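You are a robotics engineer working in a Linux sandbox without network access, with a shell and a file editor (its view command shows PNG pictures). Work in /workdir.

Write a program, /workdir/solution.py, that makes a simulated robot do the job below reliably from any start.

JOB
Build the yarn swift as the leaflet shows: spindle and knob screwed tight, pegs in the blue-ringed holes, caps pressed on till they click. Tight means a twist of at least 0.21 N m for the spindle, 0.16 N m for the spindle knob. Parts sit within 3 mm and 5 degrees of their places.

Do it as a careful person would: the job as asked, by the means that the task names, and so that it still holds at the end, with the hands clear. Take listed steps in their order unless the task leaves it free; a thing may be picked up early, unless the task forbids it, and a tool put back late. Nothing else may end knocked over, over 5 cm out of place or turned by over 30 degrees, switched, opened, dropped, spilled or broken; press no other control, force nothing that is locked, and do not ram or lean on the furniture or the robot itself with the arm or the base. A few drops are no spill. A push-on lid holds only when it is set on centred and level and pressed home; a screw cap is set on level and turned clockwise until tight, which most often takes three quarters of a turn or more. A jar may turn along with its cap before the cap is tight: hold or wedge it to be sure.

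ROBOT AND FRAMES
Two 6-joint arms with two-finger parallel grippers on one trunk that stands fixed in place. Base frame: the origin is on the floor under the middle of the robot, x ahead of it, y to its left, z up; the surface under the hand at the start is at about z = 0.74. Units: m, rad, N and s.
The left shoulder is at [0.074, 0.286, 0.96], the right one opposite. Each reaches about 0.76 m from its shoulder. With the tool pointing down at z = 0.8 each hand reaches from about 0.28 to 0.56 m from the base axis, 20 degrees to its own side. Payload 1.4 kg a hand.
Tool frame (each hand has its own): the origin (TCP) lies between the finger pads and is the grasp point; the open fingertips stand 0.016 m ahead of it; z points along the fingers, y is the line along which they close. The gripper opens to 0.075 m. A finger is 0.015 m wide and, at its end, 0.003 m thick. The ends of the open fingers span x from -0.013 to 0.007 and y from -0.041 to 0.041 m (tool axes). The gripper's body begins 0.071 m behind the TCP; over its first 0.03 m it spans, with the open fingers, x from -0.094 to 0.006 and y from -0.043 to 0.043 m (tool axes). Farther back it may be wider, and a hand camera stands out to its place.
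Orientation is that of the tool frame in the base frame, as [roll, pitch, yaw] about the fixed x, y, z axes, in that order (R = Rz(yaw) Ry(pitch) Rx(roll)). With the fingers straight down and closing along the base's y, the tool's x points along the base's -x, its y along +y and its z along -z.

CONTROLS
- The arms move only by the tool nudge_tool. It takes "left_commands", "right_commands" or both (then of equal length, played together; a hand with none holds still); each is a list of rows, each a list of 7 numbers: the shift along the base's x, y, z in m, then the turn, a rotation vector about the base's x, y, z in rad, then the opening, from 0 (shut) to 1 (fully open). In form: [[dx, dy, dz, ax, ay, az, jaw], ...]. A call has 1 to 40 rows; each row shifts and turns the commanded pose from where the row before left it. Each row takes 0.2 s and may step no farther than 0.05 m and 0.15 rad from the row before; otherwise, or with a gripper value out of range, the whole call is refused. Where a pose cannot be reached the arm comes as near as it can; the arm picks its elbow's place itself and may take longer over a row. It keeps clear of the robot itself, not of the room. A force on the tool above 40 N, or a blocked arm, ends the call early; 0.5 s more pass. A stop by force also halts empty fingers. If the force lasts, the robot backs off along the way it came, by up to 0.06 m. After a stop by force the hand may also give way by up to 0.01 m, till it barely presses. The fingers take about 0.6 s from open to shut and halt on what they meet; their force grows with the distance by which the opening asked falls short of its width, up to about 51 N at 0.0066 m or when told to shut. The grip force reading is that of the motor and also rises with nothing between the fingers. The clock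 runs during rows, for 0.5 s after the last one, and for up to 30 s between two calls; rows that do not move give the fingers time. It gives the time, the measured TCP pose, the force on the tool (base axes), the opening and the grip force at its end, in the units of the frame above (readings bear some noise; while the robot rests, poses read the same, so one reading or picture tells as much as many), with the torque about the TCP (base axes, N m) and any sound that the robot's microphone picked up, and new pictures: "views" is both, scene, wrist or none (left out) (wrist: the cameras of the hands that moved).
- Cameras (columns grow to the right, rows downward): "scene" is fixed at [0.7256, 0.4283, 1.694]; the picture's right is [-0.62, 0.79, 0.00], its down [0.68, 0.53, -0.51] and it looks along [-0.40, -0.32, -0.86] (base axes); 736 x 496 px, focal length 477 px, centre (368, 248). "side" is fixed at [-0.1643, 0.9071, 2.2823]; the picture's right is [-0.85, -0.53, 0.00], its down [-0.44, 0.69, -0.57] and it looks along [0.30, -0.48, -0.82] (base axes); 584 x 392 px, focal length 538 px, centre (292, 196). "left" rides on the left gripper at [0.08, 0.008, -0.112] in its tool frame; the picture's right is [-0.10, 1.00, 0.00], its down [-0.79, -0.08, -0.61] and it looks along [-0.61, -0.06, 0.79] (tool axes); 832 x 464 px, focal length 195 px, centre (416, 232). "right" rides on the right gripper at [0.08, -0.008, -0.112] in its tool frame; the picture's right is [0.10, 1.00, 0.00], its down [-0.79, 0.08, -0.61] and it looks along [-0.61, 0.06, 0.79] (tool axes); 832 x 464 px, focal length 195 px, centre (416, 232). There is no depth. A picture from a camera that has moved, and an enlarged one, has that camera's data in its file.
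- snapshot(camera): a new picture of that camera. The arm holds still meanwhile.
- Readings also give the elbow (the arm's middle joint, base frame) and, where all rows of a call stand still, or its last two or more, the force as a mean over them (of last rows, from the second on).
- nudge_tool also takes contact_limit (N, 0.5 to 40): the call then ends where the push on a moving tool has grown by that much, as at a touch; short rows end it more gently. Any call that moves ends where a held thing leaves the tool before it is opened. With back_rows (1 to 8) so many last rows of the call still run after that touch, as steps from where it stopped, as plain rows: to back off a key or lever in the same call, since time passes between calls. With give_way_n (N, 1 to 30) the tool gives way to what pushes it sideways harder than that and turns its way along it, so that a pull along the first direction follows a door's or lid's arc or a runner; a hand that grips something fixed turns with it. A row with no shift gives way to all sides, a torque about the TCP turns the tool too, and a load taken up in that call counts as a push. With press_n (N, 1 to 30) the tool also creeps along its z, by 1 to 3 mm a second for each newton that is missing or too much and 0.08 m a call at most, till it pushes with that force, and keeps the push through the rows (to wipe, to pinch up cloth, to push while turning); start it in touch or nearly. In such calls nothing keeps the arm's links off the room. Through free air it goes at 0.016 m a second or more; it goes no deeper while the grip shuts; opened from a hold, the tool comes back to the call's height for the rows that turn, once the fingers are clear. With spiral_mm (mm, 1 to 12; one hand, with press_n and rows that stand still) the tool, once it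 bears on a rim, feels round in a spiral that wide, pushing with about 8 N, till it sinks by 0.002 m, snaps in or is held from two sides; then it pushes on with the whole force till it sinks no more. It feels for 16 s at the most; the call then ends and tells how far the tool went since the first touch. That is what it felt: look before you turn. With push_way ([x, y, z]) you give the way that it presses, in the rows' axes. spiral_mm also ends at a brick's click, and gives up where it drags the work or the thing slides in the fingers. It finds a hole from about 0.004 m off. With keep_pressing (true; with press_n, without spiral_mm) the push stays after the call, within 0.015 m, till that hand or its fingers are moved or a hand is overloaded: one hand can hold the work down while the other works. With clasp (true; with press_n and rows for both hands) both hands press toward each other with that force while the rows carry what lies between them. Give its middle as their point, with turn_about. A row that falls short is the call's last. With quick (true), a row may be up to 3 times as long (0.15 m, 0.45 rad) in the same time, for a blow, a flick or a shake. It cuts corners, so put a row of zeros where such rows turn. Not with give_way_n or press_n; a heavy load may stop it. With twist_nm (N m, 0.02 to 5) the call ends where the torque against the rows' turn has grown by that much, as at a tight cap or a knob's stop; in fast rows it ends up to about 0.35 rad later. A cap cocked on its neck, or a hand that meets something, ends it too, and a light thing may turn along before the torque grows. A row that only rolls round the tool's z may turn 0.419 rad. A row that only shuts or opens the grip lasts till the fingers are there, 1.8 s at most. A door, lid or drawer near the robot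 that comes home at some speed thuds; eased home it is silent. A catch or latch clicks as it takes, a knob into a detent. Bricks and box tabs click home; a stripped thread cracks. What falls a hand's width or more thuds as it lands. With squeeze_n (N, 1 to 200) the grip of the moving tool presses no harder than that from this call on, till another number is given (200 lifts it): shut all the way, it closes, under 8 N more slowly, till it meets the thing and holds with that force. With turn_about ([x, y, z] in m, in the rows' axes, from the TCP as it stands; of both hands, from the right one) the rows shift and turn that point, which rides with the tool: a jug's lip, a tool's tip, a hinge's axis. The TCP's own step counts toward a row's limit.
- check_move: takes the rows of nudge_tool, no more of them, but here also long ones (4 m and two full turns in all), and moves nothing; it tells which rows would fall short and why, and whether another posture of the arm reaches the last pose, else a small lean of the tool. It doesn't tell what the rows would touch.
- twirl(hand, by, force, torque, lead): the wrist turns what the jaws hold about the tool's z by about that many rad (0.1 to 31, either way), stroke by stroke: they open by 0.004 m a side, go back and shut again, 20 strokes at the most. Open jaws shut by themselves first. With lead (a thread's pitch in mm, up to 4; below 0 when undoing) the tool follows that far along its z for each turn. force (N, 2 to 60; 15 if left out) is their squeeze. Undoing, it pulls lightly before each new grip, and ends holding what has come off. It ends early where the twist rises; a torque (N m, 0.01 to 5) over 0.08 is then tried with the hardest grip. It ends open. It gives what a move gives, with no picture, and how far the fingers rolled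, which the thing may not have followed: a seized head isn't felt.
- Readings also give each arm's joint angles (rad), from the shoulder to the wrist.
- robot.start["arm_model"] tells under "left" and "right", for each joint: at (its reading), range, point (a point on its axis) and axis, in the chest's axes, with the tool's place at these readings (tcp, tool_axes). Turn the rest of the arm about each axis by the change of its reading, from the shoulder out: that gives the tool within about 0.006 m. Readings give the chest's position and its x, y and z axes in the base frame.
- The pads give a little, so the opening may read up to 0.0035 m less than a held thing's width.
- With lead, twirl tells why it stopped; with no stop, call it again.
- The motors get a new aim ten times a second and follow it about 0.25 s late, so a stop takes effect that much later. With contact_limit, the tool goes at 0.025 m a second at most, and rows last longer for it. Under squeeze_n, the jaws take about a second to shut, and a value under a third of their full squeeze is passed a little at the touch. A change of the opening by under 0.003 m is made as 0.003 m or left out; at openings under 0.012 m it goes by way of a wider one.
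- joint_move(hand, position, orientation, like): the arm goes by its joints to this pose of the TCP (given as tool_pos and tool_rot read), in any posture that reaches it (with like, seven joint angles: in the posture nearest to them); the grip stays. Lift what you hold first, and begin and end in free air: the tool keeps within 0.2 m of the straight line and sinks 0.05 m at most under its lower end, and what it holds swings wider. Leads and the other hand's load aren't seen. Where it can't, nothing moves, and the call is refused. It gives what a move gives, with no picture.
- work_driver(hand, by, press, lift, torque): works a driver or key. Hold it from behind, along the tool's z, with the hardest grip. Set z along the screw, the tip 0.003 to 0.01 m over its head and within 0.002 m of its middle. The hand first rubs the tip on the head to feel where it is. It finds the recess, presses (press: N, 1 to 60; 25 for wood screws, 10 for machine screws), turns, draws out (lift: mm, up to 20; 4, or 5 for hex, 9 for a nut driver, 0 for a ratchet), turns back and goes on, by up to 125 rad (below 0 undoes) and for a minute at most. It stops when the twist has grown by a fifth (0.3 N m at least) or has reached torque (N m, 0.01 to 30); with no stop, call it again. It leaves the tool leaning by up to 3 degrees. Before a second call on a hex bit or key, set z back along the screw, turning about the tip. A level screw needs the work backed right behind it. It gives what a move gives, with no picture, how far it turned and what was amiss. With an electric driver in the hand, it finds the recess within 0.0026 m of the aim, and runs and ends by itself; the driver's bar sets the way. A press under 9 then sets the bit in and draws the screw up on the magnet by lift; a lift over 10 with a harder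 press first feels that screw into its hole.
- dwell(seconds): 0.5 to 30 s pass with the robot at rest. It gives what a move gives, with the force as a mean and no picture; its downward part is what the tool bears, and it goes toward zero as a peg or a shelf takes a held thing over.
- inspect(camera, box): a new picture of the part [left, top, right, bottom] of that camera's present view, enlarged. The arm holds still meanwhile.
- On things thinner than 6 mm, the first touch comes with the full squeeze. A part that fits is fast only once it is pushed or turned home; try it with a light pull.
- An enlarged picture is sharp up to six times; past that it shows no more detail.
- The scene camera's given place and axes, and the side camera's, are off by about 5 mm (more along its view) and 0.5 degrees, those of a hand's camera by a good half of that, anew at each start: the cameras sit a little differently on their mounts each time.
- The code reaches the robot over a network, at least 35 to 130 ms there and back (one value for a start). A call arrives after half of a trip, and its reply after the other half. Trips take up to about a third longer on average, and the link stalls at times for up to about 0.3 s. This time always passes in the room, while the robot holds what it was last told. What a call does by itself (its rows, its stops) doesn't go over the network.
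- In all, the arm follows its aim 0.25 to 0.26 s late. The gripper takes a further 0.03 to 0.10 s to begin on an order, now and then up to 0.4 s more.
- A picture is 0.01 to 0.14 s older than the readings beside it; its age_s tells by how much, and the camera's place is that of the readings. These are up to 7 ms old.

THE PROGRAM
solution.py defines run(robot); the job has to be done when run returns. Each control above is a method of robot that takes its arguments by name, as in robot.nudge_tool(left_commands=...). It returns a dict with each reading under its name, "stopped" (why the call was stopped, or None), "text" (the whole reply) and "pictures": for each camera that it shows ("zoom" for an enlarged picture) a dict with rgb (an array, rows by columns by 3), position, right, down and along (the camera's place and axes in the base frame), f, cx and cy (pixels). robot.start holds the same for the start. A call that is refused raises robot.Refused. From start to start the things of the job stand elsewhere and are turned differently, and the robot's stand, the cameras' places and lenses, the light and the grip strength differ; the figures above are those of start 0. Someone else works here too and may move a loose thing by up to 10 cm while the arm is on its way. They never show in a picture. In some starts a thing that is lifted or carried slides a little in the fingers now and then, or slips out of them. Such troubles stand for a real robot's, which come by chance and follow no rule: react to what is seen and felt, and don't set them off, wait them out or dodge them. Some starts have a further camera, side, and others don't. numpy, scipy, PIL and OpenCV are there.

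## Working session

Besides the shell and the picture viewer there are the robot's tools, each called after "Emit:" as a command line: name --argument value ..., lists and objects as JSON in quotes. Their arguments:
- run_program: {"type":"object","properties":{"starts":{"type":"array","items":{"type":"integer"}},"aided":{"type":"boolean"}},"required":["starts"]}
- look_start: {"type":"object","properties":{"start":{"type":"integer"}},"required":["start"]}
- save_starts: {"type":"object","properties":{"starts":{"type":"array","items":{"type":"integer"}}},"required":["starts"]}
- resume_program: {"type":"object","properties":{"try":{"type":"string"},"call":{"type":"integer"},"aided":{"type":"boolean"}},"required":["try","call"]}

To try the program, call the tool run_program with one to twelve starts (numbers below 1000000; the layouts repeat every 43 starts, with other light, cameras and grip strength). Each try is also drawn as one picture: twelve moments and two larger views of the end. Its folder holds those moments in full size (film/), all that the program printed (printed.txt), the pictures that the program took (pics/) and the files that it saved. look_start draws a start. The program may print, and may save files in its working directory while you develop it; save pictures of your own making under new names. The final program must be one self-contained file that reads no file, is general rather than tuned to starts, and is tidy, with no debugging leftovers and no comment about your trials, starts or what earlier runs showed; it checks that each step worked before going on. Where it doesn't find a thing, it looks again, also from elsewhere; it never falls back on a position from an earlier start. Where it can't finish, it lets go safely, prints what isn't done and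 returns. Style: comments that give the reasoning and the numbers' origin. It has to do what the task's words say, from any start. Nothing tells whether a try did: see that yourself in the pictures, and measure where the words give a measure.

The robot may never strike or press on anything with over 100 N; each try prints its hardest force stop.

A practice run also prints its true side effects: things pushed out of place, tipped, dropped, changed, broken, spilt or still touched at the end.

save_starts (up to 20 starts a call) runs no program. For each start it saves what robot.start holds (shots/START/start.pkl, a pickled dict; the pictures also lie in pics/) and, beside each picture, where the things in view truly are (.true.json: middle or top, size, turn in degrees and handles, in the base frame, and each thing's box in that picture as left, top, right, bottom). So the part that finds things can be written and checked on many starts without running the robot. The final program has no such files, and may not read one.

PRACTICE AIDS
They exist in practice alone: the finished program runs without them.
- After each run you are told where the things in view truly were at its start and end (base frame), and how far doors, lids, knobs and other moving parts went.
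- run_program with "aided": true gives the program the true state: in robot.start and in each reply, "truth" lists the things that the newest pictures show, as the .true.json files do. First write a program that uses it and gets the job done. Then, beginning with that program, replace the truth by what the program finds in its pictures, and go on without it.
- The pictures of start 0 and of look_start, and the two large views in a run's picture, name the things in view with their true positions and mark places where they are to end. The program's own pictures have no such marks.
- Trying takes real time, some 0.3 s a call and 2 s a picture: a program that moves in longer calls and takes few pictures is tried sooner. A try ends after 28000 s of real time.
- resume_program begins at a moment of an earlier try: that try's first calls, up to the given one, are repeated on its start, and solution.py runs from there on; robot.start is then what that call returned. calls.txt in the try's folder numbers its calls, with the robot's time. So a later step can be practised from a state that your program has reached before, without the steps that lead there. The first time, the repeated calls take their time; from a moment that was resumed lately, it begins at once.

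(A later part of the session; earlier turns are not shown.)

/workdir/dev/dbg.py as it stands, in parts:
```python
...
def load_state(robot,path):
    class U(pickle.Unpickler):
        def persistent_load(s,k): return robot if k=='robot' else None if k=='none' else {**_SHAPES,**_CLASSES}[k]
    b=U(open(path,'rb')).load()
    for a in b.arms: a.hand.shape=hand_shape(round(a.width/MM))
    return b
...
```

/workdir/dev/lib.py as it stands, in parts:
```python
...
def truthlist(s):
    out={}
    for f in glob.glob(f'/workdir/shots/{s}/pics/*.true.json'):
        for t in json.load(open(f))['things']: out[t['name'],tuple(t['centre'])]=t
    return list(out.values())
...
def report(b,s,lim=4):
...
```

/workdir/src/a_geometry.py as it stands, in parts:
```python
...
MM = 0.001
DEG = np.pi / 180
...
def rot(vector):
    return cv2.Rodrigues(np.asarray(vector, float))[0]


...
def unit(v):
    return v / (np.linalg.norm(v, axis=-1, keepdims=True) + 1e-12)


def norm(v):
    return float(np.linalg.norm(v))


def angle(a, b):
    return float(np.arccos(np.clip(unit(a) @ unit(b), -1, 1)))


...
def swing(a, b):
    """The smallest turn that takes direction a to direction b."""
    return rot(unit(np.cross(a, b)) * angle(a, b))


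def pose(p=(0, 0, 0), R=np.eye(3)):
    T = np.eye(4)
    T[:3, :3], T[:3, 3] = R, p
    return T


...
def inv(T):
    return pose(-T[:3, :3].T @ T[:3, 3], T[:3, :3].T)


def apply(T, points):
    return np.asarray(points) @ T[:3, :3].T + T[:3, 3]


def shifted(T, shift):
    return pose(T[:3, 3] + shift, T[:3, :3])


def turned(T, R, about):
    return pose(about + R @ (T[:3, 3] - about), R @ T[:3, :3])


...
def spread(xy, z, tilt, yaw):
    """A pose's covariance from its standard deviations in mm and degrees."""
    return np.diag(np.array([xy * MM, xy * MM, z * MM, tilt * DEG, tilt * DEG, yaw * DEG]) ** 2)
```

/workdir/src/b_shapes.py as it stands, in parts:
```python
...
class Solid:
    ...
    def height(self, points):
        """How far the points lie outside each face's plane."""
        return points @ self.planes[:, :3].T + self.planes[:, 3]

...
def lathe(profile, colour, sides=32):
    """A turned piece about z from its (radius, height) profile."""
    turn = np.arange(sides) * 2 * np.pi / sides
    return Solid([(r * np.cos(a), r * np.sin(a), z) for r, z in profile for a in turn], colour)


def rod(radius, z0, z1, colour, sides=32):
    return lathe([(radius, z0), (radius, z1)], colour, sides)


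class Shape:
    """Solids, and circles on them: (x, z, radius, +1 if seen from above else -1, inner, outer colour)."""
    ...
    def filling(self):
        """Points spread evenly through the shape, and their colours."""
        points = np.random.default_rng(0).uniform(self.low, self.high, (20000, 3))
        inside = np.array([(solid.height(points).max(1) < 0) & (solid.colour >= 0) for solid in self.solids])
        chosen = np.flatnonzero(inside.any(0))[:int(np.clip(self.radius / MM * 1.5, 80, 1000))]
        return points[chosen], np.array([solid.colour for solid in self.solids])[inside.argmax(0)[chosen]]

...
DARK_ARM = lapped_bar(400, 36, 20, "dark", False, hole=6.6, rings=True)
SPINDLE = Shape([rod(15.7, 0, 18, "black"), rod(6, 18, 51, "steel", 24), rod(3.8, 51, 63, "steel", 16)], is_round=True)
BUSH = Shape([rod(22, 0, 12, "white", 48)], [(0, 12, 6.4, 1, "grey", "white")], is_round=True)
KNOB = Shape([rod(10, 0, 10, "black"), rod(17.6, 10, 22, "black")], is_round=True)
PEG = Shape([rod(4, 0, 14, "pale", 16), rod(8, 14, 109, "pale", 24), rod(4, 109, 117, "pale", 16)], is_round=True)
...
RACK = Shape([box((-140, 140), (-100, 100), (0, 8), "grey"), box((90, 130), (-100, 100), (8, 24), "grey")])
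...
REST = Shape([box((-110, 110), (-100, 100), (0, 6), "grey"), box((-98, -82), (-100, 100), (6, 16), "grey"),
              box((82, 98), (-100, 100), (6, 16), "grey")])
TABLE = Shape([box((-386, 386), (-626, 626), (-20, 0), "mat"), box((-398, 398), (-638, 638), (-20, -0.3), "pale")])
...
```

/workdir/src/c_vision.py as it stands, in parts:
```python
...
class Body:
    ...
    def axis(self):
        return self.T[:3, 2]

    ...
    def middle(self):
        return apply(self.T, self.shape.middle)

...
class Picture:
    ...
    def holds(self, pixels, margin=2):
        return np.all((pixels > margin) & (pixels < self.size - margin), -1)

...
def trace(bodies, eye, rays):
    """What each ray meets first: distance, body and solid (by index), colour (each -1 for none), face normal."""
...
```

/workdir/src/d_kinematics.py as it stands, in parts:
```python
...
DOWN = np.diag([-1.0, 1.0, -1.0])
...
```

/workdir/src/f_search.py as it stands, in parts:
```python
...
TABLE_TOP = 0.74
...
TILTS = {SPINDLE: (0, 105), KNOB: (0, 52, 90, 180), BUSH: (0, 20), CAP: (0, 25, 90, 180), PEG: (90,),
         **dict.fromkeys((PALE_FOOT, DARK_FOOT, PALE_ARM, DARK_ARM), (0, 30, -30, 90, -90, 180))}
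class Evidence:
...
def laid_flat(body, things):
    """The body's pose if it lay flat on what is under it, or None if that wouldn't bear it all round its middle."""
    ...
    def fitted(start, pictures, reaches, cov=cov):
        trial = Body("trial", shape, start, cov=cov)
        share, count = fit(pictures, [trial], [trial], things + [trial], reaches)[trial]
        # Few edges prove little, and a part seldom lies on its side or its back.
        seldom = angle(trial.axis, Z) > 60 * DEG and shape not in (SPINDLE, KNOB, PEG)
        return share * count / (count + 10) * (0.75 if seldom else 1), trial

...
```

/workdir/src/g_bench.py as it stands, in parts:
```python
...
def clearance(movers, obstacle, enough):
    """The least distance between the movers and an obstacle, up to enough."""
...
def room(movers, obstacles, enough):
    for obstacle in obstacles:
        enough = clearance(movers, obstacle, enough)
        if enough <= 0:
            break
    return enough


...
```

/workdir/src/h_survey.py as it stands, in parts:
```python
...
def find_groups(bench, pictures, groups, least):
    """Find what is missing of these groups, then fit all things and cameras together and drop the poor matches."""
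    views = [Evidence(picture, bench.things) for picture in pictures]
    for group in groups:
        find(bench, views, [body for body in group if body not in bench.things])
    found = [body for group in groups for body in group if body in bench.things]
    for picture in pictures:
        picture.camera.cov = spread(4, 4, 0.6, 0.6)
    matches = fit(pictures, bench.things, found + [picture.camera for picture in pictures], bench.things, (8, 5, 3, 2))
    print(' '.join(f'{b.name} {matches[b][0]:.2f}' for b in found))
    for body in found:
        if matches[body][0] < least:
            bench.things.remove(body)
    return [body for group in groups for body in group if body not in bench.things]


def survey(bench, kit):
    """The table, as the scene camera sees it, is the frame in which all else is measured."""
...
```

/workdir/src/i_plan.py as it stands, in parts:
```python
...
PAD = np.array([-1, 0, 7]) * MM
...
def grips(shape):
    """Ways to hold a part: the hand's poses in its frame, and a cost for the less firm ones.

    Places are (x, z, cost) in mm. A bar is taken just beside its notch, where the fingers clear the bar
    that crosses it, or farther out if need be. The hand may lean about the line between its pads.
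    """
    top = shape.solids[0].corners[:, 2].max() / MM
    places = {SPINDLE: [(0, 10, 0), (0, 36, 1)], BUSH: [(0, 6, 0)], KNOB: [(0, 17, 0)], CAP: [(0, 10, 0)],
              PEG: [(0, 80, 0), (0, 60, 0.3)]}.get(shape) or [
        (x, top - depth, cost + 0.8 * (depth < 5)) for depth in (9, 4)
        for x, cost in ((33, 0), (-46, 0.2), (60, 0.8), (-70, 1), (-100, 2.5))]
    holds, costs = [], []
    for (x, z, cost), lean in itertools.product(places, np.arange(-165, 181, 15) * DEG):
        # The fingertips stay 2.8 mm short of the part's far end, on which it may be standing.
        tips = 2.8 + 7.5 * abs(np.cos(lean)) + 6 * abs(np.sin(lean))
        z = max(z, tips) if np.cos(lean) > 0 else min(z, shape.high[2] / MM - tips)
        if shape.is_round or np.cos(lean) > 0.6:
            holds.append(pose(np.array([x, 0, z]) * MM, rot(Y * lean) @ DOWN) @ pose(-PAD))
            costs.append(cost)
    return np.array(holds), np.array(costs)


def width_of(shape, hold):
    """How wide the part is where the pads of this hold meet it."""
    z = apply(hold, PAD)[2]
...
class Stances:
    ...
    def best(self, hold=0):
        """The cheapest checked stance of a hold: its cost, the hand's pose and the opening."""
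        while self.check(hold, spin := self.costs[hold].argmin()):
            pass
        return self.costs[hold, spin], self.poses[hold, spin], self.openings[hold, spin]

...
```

```bash
cd /workdir; cat src/f_search.py dev/dbg.py dev/main.py dev/lib.py dev/util.py dev/build.sh
```

```text
# ---------------------------------------------------------------- finding things anywhere in a picture

TABLE_TOP = 0.74
# The tilts (degrees) at which each part comes to rest on a flat top, or leans on the edge of a plate.
TILTS = {SPINDLE: (0, 105), KNOB: (0, 52, 90, 180), BUSH: (0, 20), CAP: (0, 25, 90, 180), PEG: (90,),
         **dict.fromkeys((PALE_FOOT, DARK_FOOT, PALE_ARM, DARK_ARM), (0, 30, -30, 90, -90, 180))}


class Evidence:
    """For each pixel, at half size: how much better a colour would suit it than what is known to lie there.

    Once the table is known, the room beyond it doesn't count.
    """

    def __init__(self, picture, things):
        self.picture = picture
        width, height = picture.size // 2
        tones = tones_of(cv2.resize(picture.rgb[:height * 2, :width * 2], (width, height), interpolation=cv2.INTER_AREA))
        tones = tones.reshape(-1, 3)
        self.rays = picture.rays(np.stack(np.meshgrid(np.arange(width), np.arange(height)), -1).reshape(-1, 2) * 2 + 1)
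        self.depth, owner, _, known, _ = trace(things + picture.robot, picture.camera.p, self.rays)

        # Exposure and colour cast differ from picture to picture; the mat and the grey plates tell them.
        leeway = np.c_[np.full(len(PALETTE), 0.22), 0.04 + 0.22 * np.abs(PALETTE[:, 1:])].astype(np.float32)
        presumed = np.where(owner < 0, COLOUR["mat"] if not things else -1, known)
        offset = tones - PALETTE[presumed]
        plain = np.isin(presumed, [COLOUR["mat"], COLOUR["grey"]]) & (np.abs(offset / leeway[presumed])[:, 1:] < 1.7).all(1)
        palette = PALETTE + (np.median(offset[plain], 0) if plain.sum() > 50 else np.median(offset[:, 0]) * X)
        burnt_out = tones_of(np.full(3, 255))
        palette[palette[:, 0] > burnt_out[0]] = burnt_out
        self.cost = np.stack([np.log1p(np.square((tones - colour) / room) @ np.full(3, 1 / 3, np.float32))
                              for colour, room in zip(palette.astype(np.float32), leeway)], 1)
        self.unknown = self.cost.min(1) + 1
        self.standing = np.minimum(self.unknown, np.where(owner < 0, np.inf, self.cost[np.arange(len(known)), known]))
        self.depth[(owner >= len(things)) | ((known < 0) & bool(things))] = 0

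    def add(self, body):
        depth, _, _, known, _ = trace([body], self.picture.camera.p, self.rays)
        nearer = np.flatnonzero(depth < self.depth)
        self.depth[nearer] = depth[nearer] * (known[nearer] >= 0)
        self.standing[nearer] = np.minimum(self.unknown[nearer], self.cost[nearer, known[nearer]])

    def at(self, points, colours):
        """The gain at these points, from -0.5 to 1, and whether they would be seen."""
        picture = self.picture
        seen = apply(inv(picture.camera.T).astype(np.float32), points.astype(np.float32))
        width, height = picture.size // 2
        scale = np.float32(picture.f / 2) / np.maximum(seen[..., 2], 1e-3)
        column, row = ((seen[..., i] * scale + np.float32(picture.centre[i] / 2)).astype(np.int32) for i in (0, 1))
        inside = (column > 0) & (column < width) & (row > 0) & (row < height)
        index = (row * width + column) * inside
        inside &= np.sqrt(np.square(seen) @ np.ones(3, np.float32)) < self.depth[index] + 0.004
        return np.clip(self.standing[index] - self.cost[index, colours], -0.5, 1) * inside, inside


def support(views, points, colours):
    """How well the views bear out these colours at each row of points: each view adds 1 at best."""
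    return np.sum([view.at(points, colours)[0].mean(-1) for view in views], 0)


def yaws(first, last, step):
    return np.array([rot(Z * a * DEG) for a in np.arange(first, last + 0.1, step)])


def likely_poses(views, shape, turns, floors, count, random):
    """Distinct poses in which the shape, turned in one of these ways and on one of these floors, suits the views."""
    points, colours = shape.filling
    points = points - shape.bulk
    step = np.clip(np.sort(shape.high - shape.low)[1] / 3, 0.006, 0.05)
    grid = np.stack(np.meshgrid(np.arange(0.1, 1.0, step), np.arange(-0.8, 0.8, step)), -1).reshape(-1, 2)
    heights = -((shape.corners - shape.bulk) @ turns.transpose(0, 2, 1))[..., 2].min(1)

    # Only places near the shape's main colour are worth trying in every turn.
    places = np.vstack([np.c_[grid, np.full(len(grid), floor)] for floor in floors])
    around = random.normal(0, step, (12, 3)) * [1, 1, 0] + Z * heights.mean()
    promise = np.sum([view.at(places[:, None] + around, np.bincount(colours).argmax())[0].clip(0).sum(1) for view in views], 0)
    places = places[np.argsort(-promise)[:max(300, 200000 // (len(turns) * 60))]]
    middles = np.vstack([places + Z * height for height in heights])
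    scores = np.concatenate([support(views, places[:, None] + Z * height + points[:60] @ turn.T, colours[:60])
                             for turn, height in zip(turns, heights)])

    # Each of the best is bettered by drawing poses round it, ever closer, and taking the mean of the best.
    poses = []
    for _ in range(4 * count):
        if len(poses) == count or scores.max() <= 0:
            break
        middle, turn = middles[scores.argmax()], turns[scores.argmax() // len(places)]
        first = middle
        for size in (1, 0.8, 0.5, 0.3, 0.15):
            tries = middle + random.normal(0, size * (shape.high - shape.low) / 6, (60, 3)) @ turn.T * [1, 1, 0]
            spins = Rotation.from_rotvec(random.normal(0, size * 0.05, (60, 1)) * Z).as_matrix() @ turn
            top = np.argsort(-support(views, tries[:, None] + points @ spins.transpose(0, 2, 1), colours))[:6]
            middle, turn = tries[top].mean(0), Rotation.from_matrix(spins[top]).mean().as_matrix()
        for place in (first, middle):
            scores[np.all(np.abs((middles - place) @ turn) < (shape.high - shape.low) / 3 + step, 1)] = 0
        if all(norm(apply(T, shape.bulk) - middle) > 0.015 for T in poses):
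            poses.append(pose(middle - turn @ shape.bulk, turn))
    return poses


def other_turns(shape, T):
    """The poses in which a thing may rest where it was seen: rolled if a bar, tilted any way if round."""
    if shape.is_round:
        turns = [turn @ rot(Y * tilt * DEG) for tilt in TILTS[shape] for turn in yaws(0, 330 if tilt % 180 else 0, 30)]
    else:
        turns = [T[:3, :3] @ rot(X * roll * DEG) for roll in TILTS.get(shape, (0,))]
    return [pose(apply(T, shape.bulk) - turn @ shape.bulk, turn) for turn in turns]


def laid_flat(body, things):
    """The body's pose if it lay flat on what is under it, or None if that wouldn't bear it all round its middle."""
    if 40 * DEG < angle(body.axis, Z) < 140 * DEG:
        return None
    T = turned(body.T, swing(body.axis, Z * np.sign(body.axis[2])), body.middle)
    points = apply(T, body.shape.points)
    points = points[points[:, 2] < points[:, 2].min() + 0.1 * MM]
    eye = body.middle + 10 * Z
    floors = eye[2] - trace([thing for thing in things if thing.shape in (TABLE, RACK, REST)], eye, unit(points - eye))[0]
    floors += np.linalg.norm(points - eye, axis=1) - (eye[2] - points[:, 2])
    borne = (points - body.middle)[floors > floors.max() - 1 * MM]
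    around = np.sort(np.arctan2(borne[:, 1], borne[:, 0]))
    if len(around) and np.diff(around, append=around[0] + 2 * np.pi).max() < 178 * DEG:
        return shifted(T, Z * (floors.max() - points[0, 2]))


def settle(pictures, shape, T, cov, things):
    """The pose near T in which the shape's edges suit the pictures best: their matched share, and a body there."""
    def fitted(start, pictures, reaches, cov=cov):
        trial = Body("trial", shape, start, cov=cov)
        share, count = fit(pictures, [trial], [trial], things + [trial], reaches)[trial]
        # Few edges prove little, and a part seldom lies on its side or its back.
        seldom = angle(trial.axis, Z) > 60 * DEG and shape not in (SPINDLE, KNOB, PEG)
        return share * count / (count + 10) * (0.75 if seldom else 1), trial

    def sharpness(picture):
        distance = max(0.05, (T[:3, 3] - picture.camera.p) @ picture.camera.axis)
        return picture.holds(picture.project(T[:3, 3])) * picture.f / distance

    def share(trial):
        return trial[0]

    reaches = (8, 4, 2, 1) if shape.is_round else (40, 20, 10, 5, 2)
    best = fitted(T, pictures, reaches)
    if best[0] < (0.75 if shape.is_round else 0.6):
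        nearest = sorted(pictures, key=sharpness)[-3:]
        starts = other_turns(shape, T if shape.is_round else best[1].T)
        trials = sorted((fitted(start, nearest, (8, 4)) for start in starts), key=share)
        best = max([best] + [fitted(trial.T, pictures, reaches[-4:]) for _, trial in trials[-4:]], key=share)
    level = laid_flat(best[1], things) if shape in TILTS else None
    if level is not None:
        trial = fitted(level, pictures, reaches[-3:], spread(5, 0.7, 0.3, 3))
        best = trial if trial[0] > best[0] - 0.12 else best
    return best


def find(bench, views, bodies):
    """Seek bodies of one colour anywhere in the views, and give them the places that suit them best together."""
    options = {}
    for shape in dict.fromkeys(body.shape for body in bodies):
        if shape.is_round:
            turns = yaws(0, 170, 10) @ rot(Y * 90 * DEG) if shape is PEG else yaws(0, 0, 1)
            floors, cov = [TABLE_TOP, TABLE_TOP + RACK_PLATE], spread(6, 6, 15, 15)
        elif shape in TILTS:
            turns, floors, cov = yaws(0, 175, 5), [TABLE_TOP, TABLE_TOP + REST.high[2]], spread(25, 8, 8, 4)
        else:
            turns, floors, cov = yaws(-30, 30, 5), [TABLE_TOP], spread(25, 0.3, 0.1, 4)
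        options[shape] = [(0.1, None)]
        for T in likely_poses(views, shape, turns, floors, 2 + len(bodies), bench.random):
            share, trial = settle([view.picture for view in views], shape, T, cov, bench.things)
            points, colours = shape.filling
            gain, seen = np.sum([np.mean(view.at(apply(trial.T, points), colours), 1) for view in views], 0)
            if room([trial], [body for body in bench.things if body.shape is not TABLE], 0) > -0.01:
                options[shape].append((share * np.sqrt(max(0, gain) / (seen + 0.3)), trial))

    @functools.cache
    def apart(a, b):
        return None in (a, b) or (clearance([a], b, 0) > -0.004 and norm(a.middle - b.middle) > 0.015)

    choices = [choice for choice in itertools.product(*(options[body.shape] for body in bodies))
               if all(apart(a, b) for (_, a), (_, b) in itertools.combinations(choice, 2))]
    for body, (_, trial) in zip(bodies, max(choices, key=lambda choice: sum(score for score, _ in choice))):
        if trial:
            body.put(trial.T, trial.cov + spread(2, 0.5, 0.2, 0.5))
            body.play = trial.play
            bench.things.append(body)
            for view in views:
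                view.add(body)

# ---- development helpers
import os,pickle,time,glob,json
from PIL import Image
np.set_printoptions(precision=2,suppress=True,linewidth=170)
def off(A,B):
    d=step_between(B,A); return '('+' '.join(f'{v:.1f}' for v in d[:3]/MM)+' | '+' '.join(f'{v:.1f}' for v in d[3:]/DEG)+')'
def draw(picture,fitted,bodies,reach=1.5):
    im=picture.rgb.clip(0,255).astype(np.uint8)
    for b in fitted:
        e=Edges(picture,b,bodies)
        if not len(e.local): continue
        e.search(reach*MM); _,miss,_=e.misses()
        ok=(np.abs(miss)<0.5*MM+0.8/e.scale)&(e.weight>0.1)
        for p,o,c in zip(picture.project(apply(b.T,e.local)),ok,e.crease):
            cv2.circle(im,tuple(np.round((p-0.5)*16).astype(int)),18,((0,0,255) if c else (255,0,255)) if o else (255,0,0),-1,cv2.LINE_AA,4)
    return im
SHOTS=[0]
def shot(pictures,fitted,bodies,tag):
    SHOTS[0]+=1; ims=[draw(p,fitted,bodies) for p in pictures]; H=max(i.shape[0] for i in ims)
    Image.fromarray(np.hstack([np.pad(i,((0,H-i.shape[0]),(0,0),(0,0))) for i in ims])).save(f's{SHOTS[0]:03d}_{tag}.jpg',quality=90)
    print(f'[{SHOTS[0]}]',end=' ')
_SHAPES={k:v for k,v in list(globals().items()) if isinstance(v,Shape)}
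_CLASSES={k:v for k,v in list(globals().items()) if isinstance(v,type) and k in('Body','Arm','Bench','Kit','Goal','Solid','Shape')}
def save_state(b,name):
    class P(pickle.Pickler):
        def persistent_id(s,o):
            if isinstance(o,Shape):
                for k,v in _SHAPES.items():
                    if v is o: return k
                return 'none'
            if isinstance(o,type) and o.__name__ in _CLASSES: return o.__name__
            if o is b.robot and o is not None: return 'robot'
            if isinstance(o,Picture) or (isinstance(o,dict) and 'rgb' in o): return 'none'
    with open(name+'.pkl','wb') as f: P(f).dump(b)
def load_state(robot,path):
    class U(pickle.Unpickler):
        def persistent_load(s,k): return robot if k=='robot' else None if k=='none' else {**_SHAPES,**_CLASSES}[k]
    b=U(open(path,'rb')).load()
    for a in b.arms: a.hand.shape=hand_shape(round(a.width/MM))
    return b
class Counted:
    def __init__(s,r): s.r=r; s.n=0; s.start=r.start; s.Refused=r.Refused
    def __getattr__(s,k):
        f=getattr(s.r,k)
        def g(**kw):
            s.n+=1; r=f(**kw)
            extra=[l for l in r['text'].split('\n')[1:] if not l.startswith(('left_','right_','chest ','clock')) and 'joints allow' not in l and l.strip()] if k not in('snapshot','inspect') else []
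            if r.get('stopped') or extra: print('   !',k,s.n,r.get('stopped'),'|'.join(extra)[:400])
            return r
        return g
def mark(b,name):
    save_state(b,name); print(f'== {name} call {b.robot.n} t {max(a.reply["clock"] for a in b.arms):.0f} cpu {time.process_time():.0f}')
def insert0(bench,arm,goal,press=4):
    for attempt in range(5):
        line_up(bench,arm,goal,goal.entry+0.005,np.zeros(3))
        left=lower(arm,goal,np.zeros(3),press)
        look_in_hand(bench,arm,carriers(goal.target),[goal.T[:3,3]])
        print('left',round(left/MM,1),'seen',off(arm.held.T,nearest_spin(arm.held.shape,goal.T,arm.held.T)))
        if left<0.003 or goal.screwed: return
        arm.rise(goal.entry+0.005-left)
def run(robot):
    b=Bench(Counted(robot)); k=b.kit=Kit()
    survey(b,k); mark(b,'survey')
    site=choose_site(b,k)
    if site is not None:
        goal=Goal(Body('site',T=site),np.eye(4))
        arm=fetch(b,k.pale_foot,goal); set_down(b,arm,nearest_spin(PALE_FOOT,site,k.pale_foot.T)@arm.grasp)
        examine(b,arm,k.pale_foot)
    k.pale_foot.play=spread(2,.4,.15,1.5)
    mark(b,'base')
    goal=Goal(k.pale_foot,flat([0,0,0],np.pi/2),.026)
    arm=fetch(b,k.dark_foot,goal); mark(b,'dfhover'); insert0(b,arm,goal); let_go(arm,k.pale_foot)
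    k.dark_foot.play=spread(2,3,2,2); m=b.look(arm,[k.pale_foot,k.dark_foot],[goal.T[:3,3]]); shot(b.pictures,b.things,b.things,'done')
    print('dark foot',off(k.dark_foot.T,nearest_spin(DARK_FOOT,goal.T,k.dark_foot.T)),m[k.dark_foot]); k.dark_foot.put(nearest_spin(DARK_FOOT,goal.T,k.dark_foot.T)); k.dark_foot.play=None
    mark(b,'df')
    goal=Goal(k.pale_foot,pose([0,0,.024]),.014,True)
    arm=fetch(b,k.spindle,goal); mark(b,'sphover'); insert0(b,arm,goal,2); mark(b,'spon')
import glob,sys,os,json,pickle,time
sys.path.insert(0,'/workdir/dev')
from util import montage,loadpic,planeview
for _f in sorted(glob.glob('/workdir/src/[a-y]_*.py'))+['/workdir/dev/dbg.py']: exec(compile(open(_f).read(),_f,'exec'))
SH={'pale swift foot':PALE_FOOT,'dark swift foot':DARK_FOOT,'pale swift arm':PALE_ARM,'dark swift arm':DARK_ARM,'spindle':SPINDLE,'nylon bush':BUSH,'spindle knob':KNOB,'skein peg':PEG,'peg cap':CAP,'peg rack':RACK,'bar rest':REST}
def truthlist(s):
    out={}
    for f in glob.glob(f'/workdir/shots/{s}/pics/*.true.json'):
        for t in json.load(open(f))['things']: out[t['name'],tuple(t['centre'])]=t
    return list(out.values())
def truebodies(things,flatonly=True):
    B=[]
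    for t in things:
        if t['name'] not in SH or (t['tilt']>1 and flatonly): continue
        yaw=(t['yaw']+(90 if t['name'] in('peg rack','bar rest') else 0))*DEG
        B.append(Body(t['name'],SH[t['name']],flat([*t['centre'][:2],t['foot_top_z'][0]],yaw)))
    have={b.name:b for b in B}
    if 'peg rack' in have and 'bar rest' not in have: B.append(Body('bar rest',REST,shifted(have['peg rack'].T,[.04,.67,0])))
    if 'bar rest' in have and 'peg rack' not in have: B.append(Body('peg rack',RACK,shifted(have['bar rest'].T,[-.04,-.67,0])))
    return B
def wire(picture,bodies,k=1,col=(255,0,0),im=None):
    if im is None: im=cv2.resize(picture.rgb.clip(0,255).astype(np.uint8),None,fx=k,fy=k,interpolation=cv2.INTER_CUBIC)
    for b in bodies:
        eye=apply(inv(b.T),picture.camera.p)
        for so in b.shape.solids:
            f=so.height(eye)>0;a_,b_=f[so.face_a],f[so.face_b]
            for i in np.flatnonzero((a_!=b_)|(a_&so.sharp)):
                P=apply(b.T,[so.starts[i],so.ends[i]])
                if ((P-picture.camera.p)@picture.camera.axis).min()<0.01:continue
                u=np.round((picture.project(P)*k-0.5)*16).clip(-1e6,1e6).astype(int)
                cv2.line(im,tuple(u[0]),tuple(u[1]),col,1,cv2.LINE_AA,4)
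    return im
NAMES={'pale foot':'pale swift foot','dark foot':'dark swift foot','pale arm':'pale swift arm','dark arm':'dark swift arm','spindle':'spindle','bush':'nylon bush','knob':'spindle knob','peg':'skein peg','cap':'peg cap','rack':'peg rack','rest':'bar rest'}
def report(b,s,lim=4):
    TL=truthlist(s%43)
    if not TL: return
    TB={t.name:t for t in truebodies(TL)}; sh=b.things[0].p-TB['bar rest'].p-[.16,-.335,0]
    for x in b.things[1:]:
        tr=[t for t in TL if t['name']==NAMES.get(x.name)]
        if not tr: continue
        t=min(tr,key=lambda t:norm(x.middle-sh-t['centre'])); e=(x.middle-sh-t['centre'])*1000; ti=angle(x.axis,Z)/DEG
        if norm(e)>lim or abs(ti-t['tilt'])>8: print(f"[{x.name} {e.round().astype(int)} {ti:.0f}/{t['tilt']}]",end=' ')
    print('things',len(b.things))
import json,pickle,glob,numpy as np,cv2
from PIL import Image
def loadpic(path):
    d=json.load(open(path[:-4]+'.json'))
    for k in ('position','right','down','along'): d[k]=np.array(d[k],float)
    d['rgb']=np.array(Image.open(path).convert('RGB'))
    return d
def proj(p,X):
    X=np.asarray(X,float)-p['position']
    z=X@p['along']
    return np.stack([p['cx']+p['f']*(X@p['right'])/z,p['cy']+p['f']*(X@p['down'])/z],-1)
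def ortho(p,z,x0,x1,y0,y1,res):
    xs=np.arange(x1,x0,-res);ys=np.arange(y1,y0,-res)
    X=np.stack(np.broadcast_arrays(xs[:,None],ys[None,:],z),-1)
    uv=(proj(p,X)-0.5).astype(np.float32)
    return cv2.remap(p['rgb'],uv[...,0],uv[...,1],cv2.INTER_LINEAR)
def montage(ims,n,out='/tmp/m.png',scale=1):
    H=max(i.shape[0] for i in ims);W=max(i.shape[1] for i in ims)
    M=np.zeros((H*((len(ims)+n-1)//n),W*n,3),np.uint8)
    for i,im in enumerate(ims): M[(i//n)*H:(i//n)*H+im.shape[0],(i%n)*W:(i%n)*W+im.shape[1]]=im
    if scale!=1: M=cv2.resize(M,None,fx=scale,fy=scale,interpolation=cv2.INTER_AREA)
    Image.fromarray(M).save(out)
def planeview(p,o,a,b,ha,hb,res=0.0001,grid=0.005):
    o,a,b=map(lambda v:np.array(v,float),(o,a,b))
    us=np.arange(-ha,ha,res);vs=np.arange(-hb,hb,res)
    X=o+us[None,:,None]*a+vs[:,None,None]*b
    uv=(proj(p,X)-0.5).astype(np.float32)
    im=cv2.remap(p['rgb'],uv[...,0],uv[...,1],cv2.INTER_CUBIC)
    for k in range(-100,100):
        i=int(round((k*grid+ha)/res)); j=int(round((k*grid+hb)/res))
        c=(255,0,0) if k==0 else (255,0,255) if k%2==0 else (0,0,255)
        if 0<=i<im.shape[1]: im[::6,i]=c
        if 0<=j<im.shape[0]: im[j,::6]=c
    return im
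#!/bin/sh
# dev/build.sh [final]: concatenates src into solution.py; the development build keeps the #dbg lines and ends with dev/main.py
cd /workdir
if [ "$1" = final ]; then cat src/[a-z]_*.py | grep -v '#dbg$' > solution.py
else (cat src/[a-y]_*.py; cat dev/dbg.py; cat dev/main.py) > solution.py; fi
```

```bash
cd /workdir; cat runs/013_start14/printed.txt | tail -n 50; echo ------; cat runs/013_start6/printed.txt | tail -n 20; ls runs/013_start14 runs/013_start6
```

```text
[13]    miss (-2.0 2.4 -3.4 | 0.4 0.4 0.0)
in hand (0.1 -0.0 0.0 | -0.0 -0.1 -0.0) dark foot 0.92/277 pale foot 0.99/191
[14]    miss (-1.9 2.2 -3.2 | 0.4 0.4 -0.0)
in hand (0.1 -0.0 0.0 | -0.0 -0.1 -0.0) dark foot 0.93/277 pale foot 0.97/190
[15]    miss (-1.5 1.7 -2.3 | 0.4 0.4 0.0)
in hand (0.1 0.0 -0.0 | -0.0 -0.0 -0.0) dark foot 0.93/278 pale foot 0.98/201
[16]    miss (1.6 0.6 -0.6 | 0.2 -0.2 0.4)
   lower to 22: (-0.0 0.4 23.7 | -0.2 -0.2 -0.1) F [-0. -0.  0.]
   lower to 16: (-0.3 -0.2 16.9 | -0.1 -0.0 -0.1) F [-2.  2. -1.]
   lower to 9: (0.0 -0.2 11.7 | -0.4 -0.3 0.1) F [-0.  0. -0.]
   lower to 4: (1.0 -1.3 6.7 | -0.3 -0.2 -0.2) F [-1.  1. -0.]
   lower to 0: (-1.1 -0.4 -0.1 | -0.3 -0.1 -0.1) F [ 1. -1.  4.]
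in hand (0.1 0.3 -0.3 | -0.2 -0.0 -0.0) dark foot 0.96/278 pale foot 0.97/274
[17] left -0.1 seen (-0.4 0.1 0.7 | -0.3 -0.3 -0.0)
[18] dark foot (-0.4 0.3 -0.6 | -0.2 0.4 -0.2) (np.float64(0.9833887043189369), 301)
== df call 93 t 138 cpu 53
plan spindle 15.5 stops 20 [('r', 0, 12, -60, 3.8), ('r', 0, 12, -60, 2.9), ('r', 0, 10, 0, 1.8), ('r', 0, 10, 0, 1.1)]
examine spindle 0.86 (0.0 1.0 -6.1 | -0.0 -0.5 1.6) tilt 105
[19] plan spindle 19.7 stops 50 [('r', 0, 10, 105, 2.0), ('r', 0, 10, 105, 0.5), ('r', 0, 12, 60, 1.1), ('r', 0, 12, 60, 4.3), ('r', 0, 10, 0, 1.8), ('r', 0, 10, 0, 1.1)]
examine spindle 0.78 (0.7 2.6 2.6 | 4.8 -1.5 -0.6) tilt 110
[20] examine spindle 0.70 (0.0 -1.0 1.4 | -1.7 1.4 -1.7) tilt 108
[21] at grip (-1.0 0.7 -0.6 | 0.0 0.1 0.1) width 31.1
in hand (-0.3 -0.7 0.3 | 1.8 0.2 0.1) spindle 0.64/193
[22] plan spindle 14.9 stops 50 [('r', 0, 10, -165, 0.6), ('r', 0, 12, 60, 1.1), ('r', 0, 12, 60, 4.3), ('r', 0, 10, 0, 1.8), ('r', 0, 10, 0, 1.1)]
in hand (-0.1 -0.1 -0.9 | 0.4 0.1 -0.2) spindle 0.71/201
[23] set down (1.4 1.3 -1.3 | 0.1 -0.4 0.1)
plan spindle 14.5 stops 50 [('r', 0, 12, 60, 1.3), ('r', 0, 12, 60, 4.3), ('r', 0, 10, 0, 1.8), ('r', 0, 10, 0, 1.1)]
examine spindle 0.68 (-4.3 2.1 0.5 | -1.3 -0.9 4.6) tilt 104
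[24] examine spindle 0.92 (-0.7 0.4 0.5 | -0.4 0.2 0.3) tilt 104
[25] at grip (1.1 -0.1 1.0 | 0.1 -0.3 -0.0) width 30.4
in hand (0.1 0.8 0.9 | -0.4 -0.0 -0.0) spindle 0.79/220
[26] plan spindle 9.5 stops 50 [('r', 0, 10, -165, 3.6), ('r', 0, 10, 0, 1.8), ('r', 0, 10, 0, 1.1)]
in hand (0.1 0.0 1.2 | -4.5 -0.2 -0.4) spindle 0.85/231
[27] set down (0.6 -0.6 5.0 | -0.1 0.1 0.3)
plan spindle 5.9 stops 50 [('r', 0, 10, 0, 1.8), ('r', 0, 10, 0, 1.1)]
Traceback (most recent call last):
  File "solution.py", line 1654, in run
    arm=fetch(b,k.spindle,goal); mark(b,'sphover'); insert0(b,arm,goal,2); mark(b,'spon')
  File "solution.py", line 1494, in fetch
    arm = take(bench, plan)
  File "solution.py", line 1433, in take
    bench.travel(arm, arm.joints_for(shifted(hand, Z * 0.05)))
    ~~~~~~~~~~~~^^^^^^^^^^^^^^^^^^^^^^^^^^^^^^^^^^^^^^^^^^^^^^
  File "solution.py", line 1030, in travel
    raise Trouble(f"no free way for the {arm.side} arm")
<run_path>.Trouble: no free way for the right arm
------
[14] seek spindle
spindle 0.73
Traceback (most recent call last):
  File "solution.py", line 1654, in run
    arm=fetch(b,k.spindle,goal); mark(b,'sphover'); insert0(b,arm,goal,2); mark(b,'spon')
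  File "solution.py", line 1494, in fetch
    arm = take(bench, plan)
  File "solution.py", line 1429, in take
    arm, hand, arm_opening = plan.first_grip()
                             ~~~~~~~~~~~~~~~^^
  File "solution.py", line 1344, in first_grip
    stances, hold = self.search(lambda: self.route_by(takings, self.routes()[0]))
                    ~~~~~~~~~~~^^^^^^^^^^^^^^^^^^^^^^^^^^^^^^^^^^^^^^^^^^^^^^^^^^
  File "solution.py", line 1339, in search
    raise Trouble(f"no grip brings the {self.body.name} to its place")
<run_path>.Trouble: no grip brings the spindle to its place
runs/013_start14:
base.pkl
calls.txt
df.pkl
dfhover.pkl
film
film.png
pics
printed.txt
s001_ex.jpg
s002_ex.jpg
s003_ih.jpg
s004_ih.jpg
s005_ex.jpg
s006_ex.jpg
s007_ex.jpg
s008_ih.jpg
s009_ih.jpg
s010_ih.jpg
s011_ih.jpg
s012_ih.jpg
s013_ih.jpg
s014_ih.jpg
s015_ih.jpg
s016_ih.jpg
s017_ih.jpg
s018_done.jpg
s019_ex.jpg
s020_ex.jpg
s021_ex.jpg
s022_ih.jpg
s023_ih.jpg
s024_ex.jpg
s025_ex.jpg
s026_ih.jpg
s027_ih.jpg
solution.py
survey.pkl

runs/013_start6:
base.pkl
calls.txt
df.pkl
dfhover.pkl
film
film.png
pics
printed.txt
s001_ex.jpg
s002_ex.jpg
s003_ih.jpg
s004_ih.jpg
s005_ex.jpg
s006_ex.jpg
s007_ex.jpg
s008_ih.jpg
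s009_ih.jpg
s010_ih.jpg
s011_ih.jpg
s012_done.jpg
s013_ex.jpg
s014_ex.jpg
solution.py
survey.pkl
```

View /workdir/runs/013_start6/s013_ex.jpg

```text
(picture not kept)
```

View /workdir/runs/013_start14/s022_ih.jpg

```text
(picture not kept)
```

View /workdir/runs/013_start14/s027_ih.jpg

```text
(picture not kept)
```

```bash
cd /workdir; cat > /tmp/a.py <<'E'
exec(open('/workdir/dev/lib.py').read())
for n in (6,14):
    b=load_state(None,f'/workdir/runs/013_start{n}/survey.pkl')
    report(b,n)
    for x in (b.kit.spindle,b.kit.knob): print(x.name,x.middle.round(3),angle(x.axis,Z)/DEG)
    print([(t['name'],t['centre'],t['tilt']) for t in truthlist(n) if 'spindle' in t['name']])
E
OMP_NUM_THREADS=1 python /tmp/a.py; head -8 runs/013_start6/printed.txt; cat dev/replay.py; cat /tmp/t.py; cat dev/mock.py
```

```text
[cap [ 0 -1 -2] 25/0] [cap [ 2 -3 -1] 37/0] [spindle [ 87 -59 -21] 126/105] things 19
spindle [ 0.39 -0.44  0.74] 126.43881931897272
knob [ 0.38 -0.43  0.75] 0.06546717246311448
[('spindle', [0.295, -0.386, 0.76], 105), ('spindle knob', [0.373, -0.426, 0.751], 0)]
[dark foot [-1  1  3] 9/0] things 19
spindle [ 0.34 -0.55  0.75] 104.9137648083259
knob [ 0.24 -0.45  0.76] 0.1766976860922028
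[('spindle', [0.341, -0.555, 0.752], 105), ('spindle knob', [0.246, -0.457, 0.759], 0)]
leaflet 0.84 rack 0.87 pale foot 0.98 pale arm 0.78 dark foot 0.90 dark arm 0.74 rest 0.31
leaflet 0.93 rack 0.85 pale foot 0.96 pale arm 0.79 dark foot 0.91 dark arm 0.75 rest 0.91
cap 0.86 cap 0.88 cap 0.81 cap 0.74 bush 0.85 spindle 0.94 knob 0.93
== survey call 21 t 46 cpu 41
site 2.0 (array([ 0.36, -0.02]), 180) from [0.42 0.04]
plan pale foot 4.5 stops 0 [('l', 33, 15, 0, 0.8), ('l', 33, 15, 0, 0.7)]
examine pale foot 0.94 (-1.0 0.7 -0.2 | 0.2 -0.1 -0.1) tilt 0
[1] examine pale foot 0.96 (-0.2 -0.2 -0.2 | 0.1 -0.0 0.1) tilt 0
from lib import *
import lib
class Replay:
    def __init__(s,n):
        s.log=pickle.load(open(f'/workdir/runs/012_start{n}/log.pkl','rb')); s.start=s.log['start']; s.i=-1
    def snapshot(s,camera): return {'pictures':{camera:s.log['scene'] if camera=='scene' else s.log['views'][s.i][2]}}
def replay_bench(n):
    r=Replay(n); b=Bench(r)
    def travel(arm,q):
        if norm(q-PARKED*arm.mirror)<.01: arm.q=q.copy(); arm.place_bodies()
        else: r.i+=1; arm.take_in(r.log['views'][r.i][1])
    b.travel=travel
    for a in b.arms: travel(a,PARKED*a.mirror)
    return b
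STARTS=[1,4,5,6,8,9,10,11,14,16]
import sys; sys.path.insert(0,'/workdir/dev')
from replay import *
lib.other_views=lambda b,a:print('OTHER VIEWS') or []
for s in eval(sys.argv[1]):
    t0=time.time(); b=replay_bench(s); k=Kit()
    try: survey(b,k)
    except Trouble as e: print('TROUBLE',e)
    print(s,round(time.time()-t0),end=' '); report(b,s); b.kit=k; del b.travel; save_state(b,f'/tmp/sv{s}')
"""Kinematics-only stand-in for the robot: catches crashes without a simulator run."""
import sys,os,runpy; sys.path.insert(0,'/workdir/dev')
from lib import *
class Mock:
    class Refused(Exception): pass
    def __init__(s,n):
        s.start=pickle.load(open(f'/workdir/shots/{n}/start.pkl','rb')); s.r={k:v for k,v in s.start.items() if k!='pictures'}; s.calls=0; s.pics=0; s.r['stopped']=None
    def nudge_tool(s,**k):
        s.calls+=1; s.r=dict(s.r)
        for side in('left','right'):
            rows=k.get(side+'_commands')
            if rows is None: continue
            s.r['clock']+=.2*len(rows)
            assert 1<=len(rows)<=40
            T=pose(s.r[side+'_tool_pos'],Rotation.from_euler('xyz',s.r[side+'_tool_rot']).as_matrix())
            for r in rows:
                assert norm(r[:3])<=.05 and norm(r[3:6])<=.15 and 0<=r[6]<=1,r
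                T=stepped(T,np.array(r[:6]))
            s.r[side+'_tool_pos']=list(T[:3,3]); s.r[side+'_tool_rot']=list(Rotation.from_matrix(T[:3,:3]).as_euler('xyz')); s.r[side+'_grip_width']=max(r[6]*.075,.03)
        s.r['clock']+=.6
        return s.r
    def twirl(s,**k): return s.r
    def dwell(s,**k): return s.r
    def blank(s,c):
        s.pics+=1; p=dict(s.start['pictures'][c]); p['rgb']=np.full_like(p['rgb'],100); return p
    def snapshot(s,camera): return {'pictures':{camera:s.blank(camera)}}
    def inspect(s,camera,box): return {'pictures':{'zoom':s.blank(camera)}}
if __name__=='__main__':
    n=int(sys.argv[1]); d=f'/tmp/mock_start{n}'; os.makedirs(d,exist_ok=True); os.chdir(d)
    m=Mock(n); t=time.time(); runpy.run_path('/workdir/solution.py')['run'](m); print('calls',m.calls,'pics',m.pics,'clock',m.r['clock'],'cpu',time.time()-t)
```

```bash
cd /workdir; python - <<'E'
import re
def sub(f,a,b):
    s=open(f).read(); assert s.count(a)==1,(f,a,s.count(a)); open(f,'w').write(s.replace(a,b))
f='src/f_search.py'
s=open(f).read()
i=s.index('def laid_flat'); j=s.index('def settle')
s=s[:i]+'''def gaps_under(points, things):
    """How high each point is over the table or the plate under it."""
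    eye = points.mean(0) + 10 * Z
    floors = [thing for thing in things if thing.shape in (TABLE, RACK, REST)]
    return np.minimum(trace(floors, eye, unit(points - eye))[0] - np.linalg.norm(points - eye, axis=1), points[:, 2] - TABLE_TOP)


def resting(body, things):
    """The body's pose at rest, and how sure that is: flat if it is then borne all round, else let down as it is."""
    if not 40 * DEG < angle(body.axis, Z) < 140 * DEG:
        T = turned(body.T, swing(body.axis, Z * np.sign(body.axis[2])), body.middle)
        points = apply(T, body.shape.points)
        points = points[points[:, 2] < points[:, 2].min() + 0.1 * MM]
        gaps = gaps_under(points, things)
        borne = (points - body.middle)[gaps < gaps.min() + 1 * MM]
        around = np.sort(np.arctan2(borne[:, 1], borne[:, 0]))
        if np.diff(around, append=around[0] + 2 * np.pi).max() < 178 * DEG:
            return shifted(T, -Z * gaps.min()), spread(5, 0.7, 0.3, 3)
    return shifted(body.T, -Z * gaps_under(apply(body.T, body.shape.points), things).min()), spread(5, 0.7, 2, 3)


def overlap(a, b):
    """The share of one body's bulk that lies inside another."""
    points = apply(inv(b.T) @ a.T, a.shape.filling[0])
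    return np.mean(np.any([solid.height(points).max(1) < 0 for solid in b.shape.solids], 0))


'''+s[j:]
open(f,'w').write(s)
sub(f,'''        # Few edges prove little, and a part seldom lies on its side or its back.
        seldom = angle(trial.axis, Z) > 60 * DEG and shape not in (SPINDLE, KNOB, PEG)
        return share * count / (count + 10) * (0.75 if seldom else 1), trial
''','''        # Few edges prove little, a part seldom lies on its side or its back, and it never sinks into the table.
        seldom = angle(trial.axis, Z) > 60 * DEG and shape not in (SPINDLE, KNOB, PEG)
        sunk = max(0, TABLE_TOP - apply(trial.T, shape.corners)[:, 2].min() - 0.03 * shape.radius)
        return share * count / (count + 10) * (0.75 if seldom else 1) / (1 + (sunk / 0.01) ** 2), trial
''')
sub(f,'''    level = laid_flat(best[1], things) if shape in TILTS else None
    if level is not None:
        trial = fitted(level, pictures, reaches[-3:], spread(5, 0.7, 0.3, 3))
''','''    if shape in TILTS:
        T, cov = resting(best[1], things)
        trial = fitted(T, pictures, reaches[-3:], cov)
''')
sub(f,'''            if room([trial], [body for body in bench.things if body.shape is not TABLE], 0) > -0.01:
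''','''            if max(overlap(trial, body) for body in bench.things) < 0.3 or shape not in TILTS:
''')
sub(f,'''        return None in (a, b) or (clearance([a], b, 0) > -0.004 and norm(a.middle - b.middle) > 0.015)
''','''        return None in (a, b) or max(overlap(a, b), overlap(b, a)) < 0.15
''')
sub('src/b_shapes.py','''SPINDLE = Shape([rod(15.7, 0, 18, "black"), rod(6, 18, 51, "steel", 24), rod(3.8, 51, 63, "steel", 16)], is_round=True)''',
'''SPINDLE = Shape([rod(15.7, 0, 18, "black"), lathe([(6, 18), (6, 49.8), (4.8, 51)], "steel", 24),
                 lathe([(3.9, 51), (3.9, 61.8), (2.7, 63)], "steel", 16)], is_round=True)''')
sub('src/h_survey.py',"for b in found))\n","for b in found))  #dbg\n")
sub('src/i_plan.py','''        if shape.is_round or np.cos(lean) > 0.6:
            holds.append(pose(np.array([x, 0, z]) * MM, rot(Y * lean) @ DOWN) @ pose(-PAD))
            costs.append(cost)
''','''        if shape.is_round or np.cos(lean) > 0.6:
            holds.append(pose(np.array([x, 0, z]) * MM, rot(Y * lean) @ DOWN) @ pose(-PAD))
            costs.append(cost)
        # A part that lies by a plate's edge may leave room for the fingers only 4 mm higher up.
        if shape.is_round and abs(np.cos(lean)) < 0.75:
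            holds.append(holds[-1] @ pose(-Z * 0.004))
            costs.append(cost + 1.5)
''')
E
export OMP_NUM_THREADS=1; (python /tmp/t.py "[1,4,5,6,8]" > /tmp/o1 &  python /tmp/t.py "[9,10,11,14,16]" > /tmp/o2; wait); cat /tmp/o1 /tmp/o2 | cut -c1-200
```

```text
leaflet 0.97 rack 0.84 pale foot 0.97 pale arm 0.70 dark foot 0.88 dark arm 0.73 rest 0.82
cap 0.95 cap 0.82 cap 0.74 cap 0.81 bush 0.81 spindle 0.79 knob 0.99
1 32 things 19
leaflet 0.96 rack 0.88 pale foot 0.98 pale arm 0.81 dark foot 0.95 dark arm 0.77 rest 0.88
cap 0.84 cap 0.87 cap 0.77 cap 0.75 bush 0.93 spindle 0.84 knob 0.97
4 29 things 19
leaflet 0.93 rack 0.89 pale foot 0.93 pale arm 0.69 dark foot 0.84 dark arm 0.75 rest 0.86
cap 0.90 cap 0.84 cap 0.87 cap 0.92 bush 0.91 spindle 0.85 knob 0.94
5 30 things 19
leaflet 0.83 rack 0.87 pale foot 0.97 pale arm 0.79 dark foot 0.91 dark arm 0.75 rest 0.25
leaflet 0.93 rack 0.86 pale foot 0.95 pale arm 0.80 dark foot 0.92 dark arm 0.76 rest 0.89
cap 0.84 cap 0.82 cap 0.74 cap 0.81 bush 0.82 spindle 0.63 knob 0.95
cap 0.83 cap 0.82 cap 0.74 cap 0.81 bush 0.83 spindle 0.63 knob 0.95
6 37 [cap [ 0 -1 -3] 18/0] [cap [ 0 -1 -2] 24/0] things 19
leaflet 0.89 rack 0.81 pale foot 0.85 pale arm 0.69 dark foot 0.18 dark arm 0.69
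leaflet 0.92 rack 0.81 pale foot 0.85 pale arm 0.69 dark foot 0.90 dark arm 0.73 rest 0.88
cap 0.74 cap 0.80 cap 0.53 cap 0.85 bush 0.93 spindle 0.80 knob 0.87
cap 0.77 cap 0.80 cap 0.66 cap 0.84 bush 0.93 spindle 0.81 knob 0.88
8 39 things 19
leaflet 0.96 rack 0.87 pale foot 0.95 pale arm 0.75 dark foot 0.88 dark arm 0.77 rest 0.76
cap 0.92 cap 0.86 cap 0.75 cap 0.77 bush 0.89 spindle 0.86 knob 0.95
9 32 [cap [-1  1 -1] 23/0] things 19
leaflet 0.97 rack 0.92 pale foot 0.97 pale arm 0.70 dark foot 0.72 dark arm 0.74 rest 0.87
cap 0.87 cap 0.92 cap 0.83 cap 0.91 bush 0.94 spindle 0.83 knob 0.97
10 33 [dark foot [-4  0  3] 7/0] things 19
leaflet 0.98 rack 0.86 pale foot 0.94 pale arm 0.69 dark foot 0.84 dark arm 0.73 rest 0.85
cap 0.85 cap 0.83 cap 0.88 cap 0.87 bush 0.92 spindle 0.78 knob 1.00
11 31 things 19
leaflet 0.96 rack 0.93 pale foot 0.95 pale arm 0.66 dark foot 0.77 dark arm 0.66 rest 0.78
cap 0.89 cap 0.87 cap 0.85 cap 0.89 bush 0.97 spindle 0.78 knob 1.00
14 31 things 19
leaflet 0.90 rack 0.93 pale foot 0.95 pale arm 0.80 dark foot 0.94 dark arm 0.75 rest 0.94
cap 0.89 cap 0.87 cap 0.86 cap 0.90 bush 0.90 spindle 0.93 knob 0.97
16 30 [cap [-1  0  0] 11/0] things 19
```

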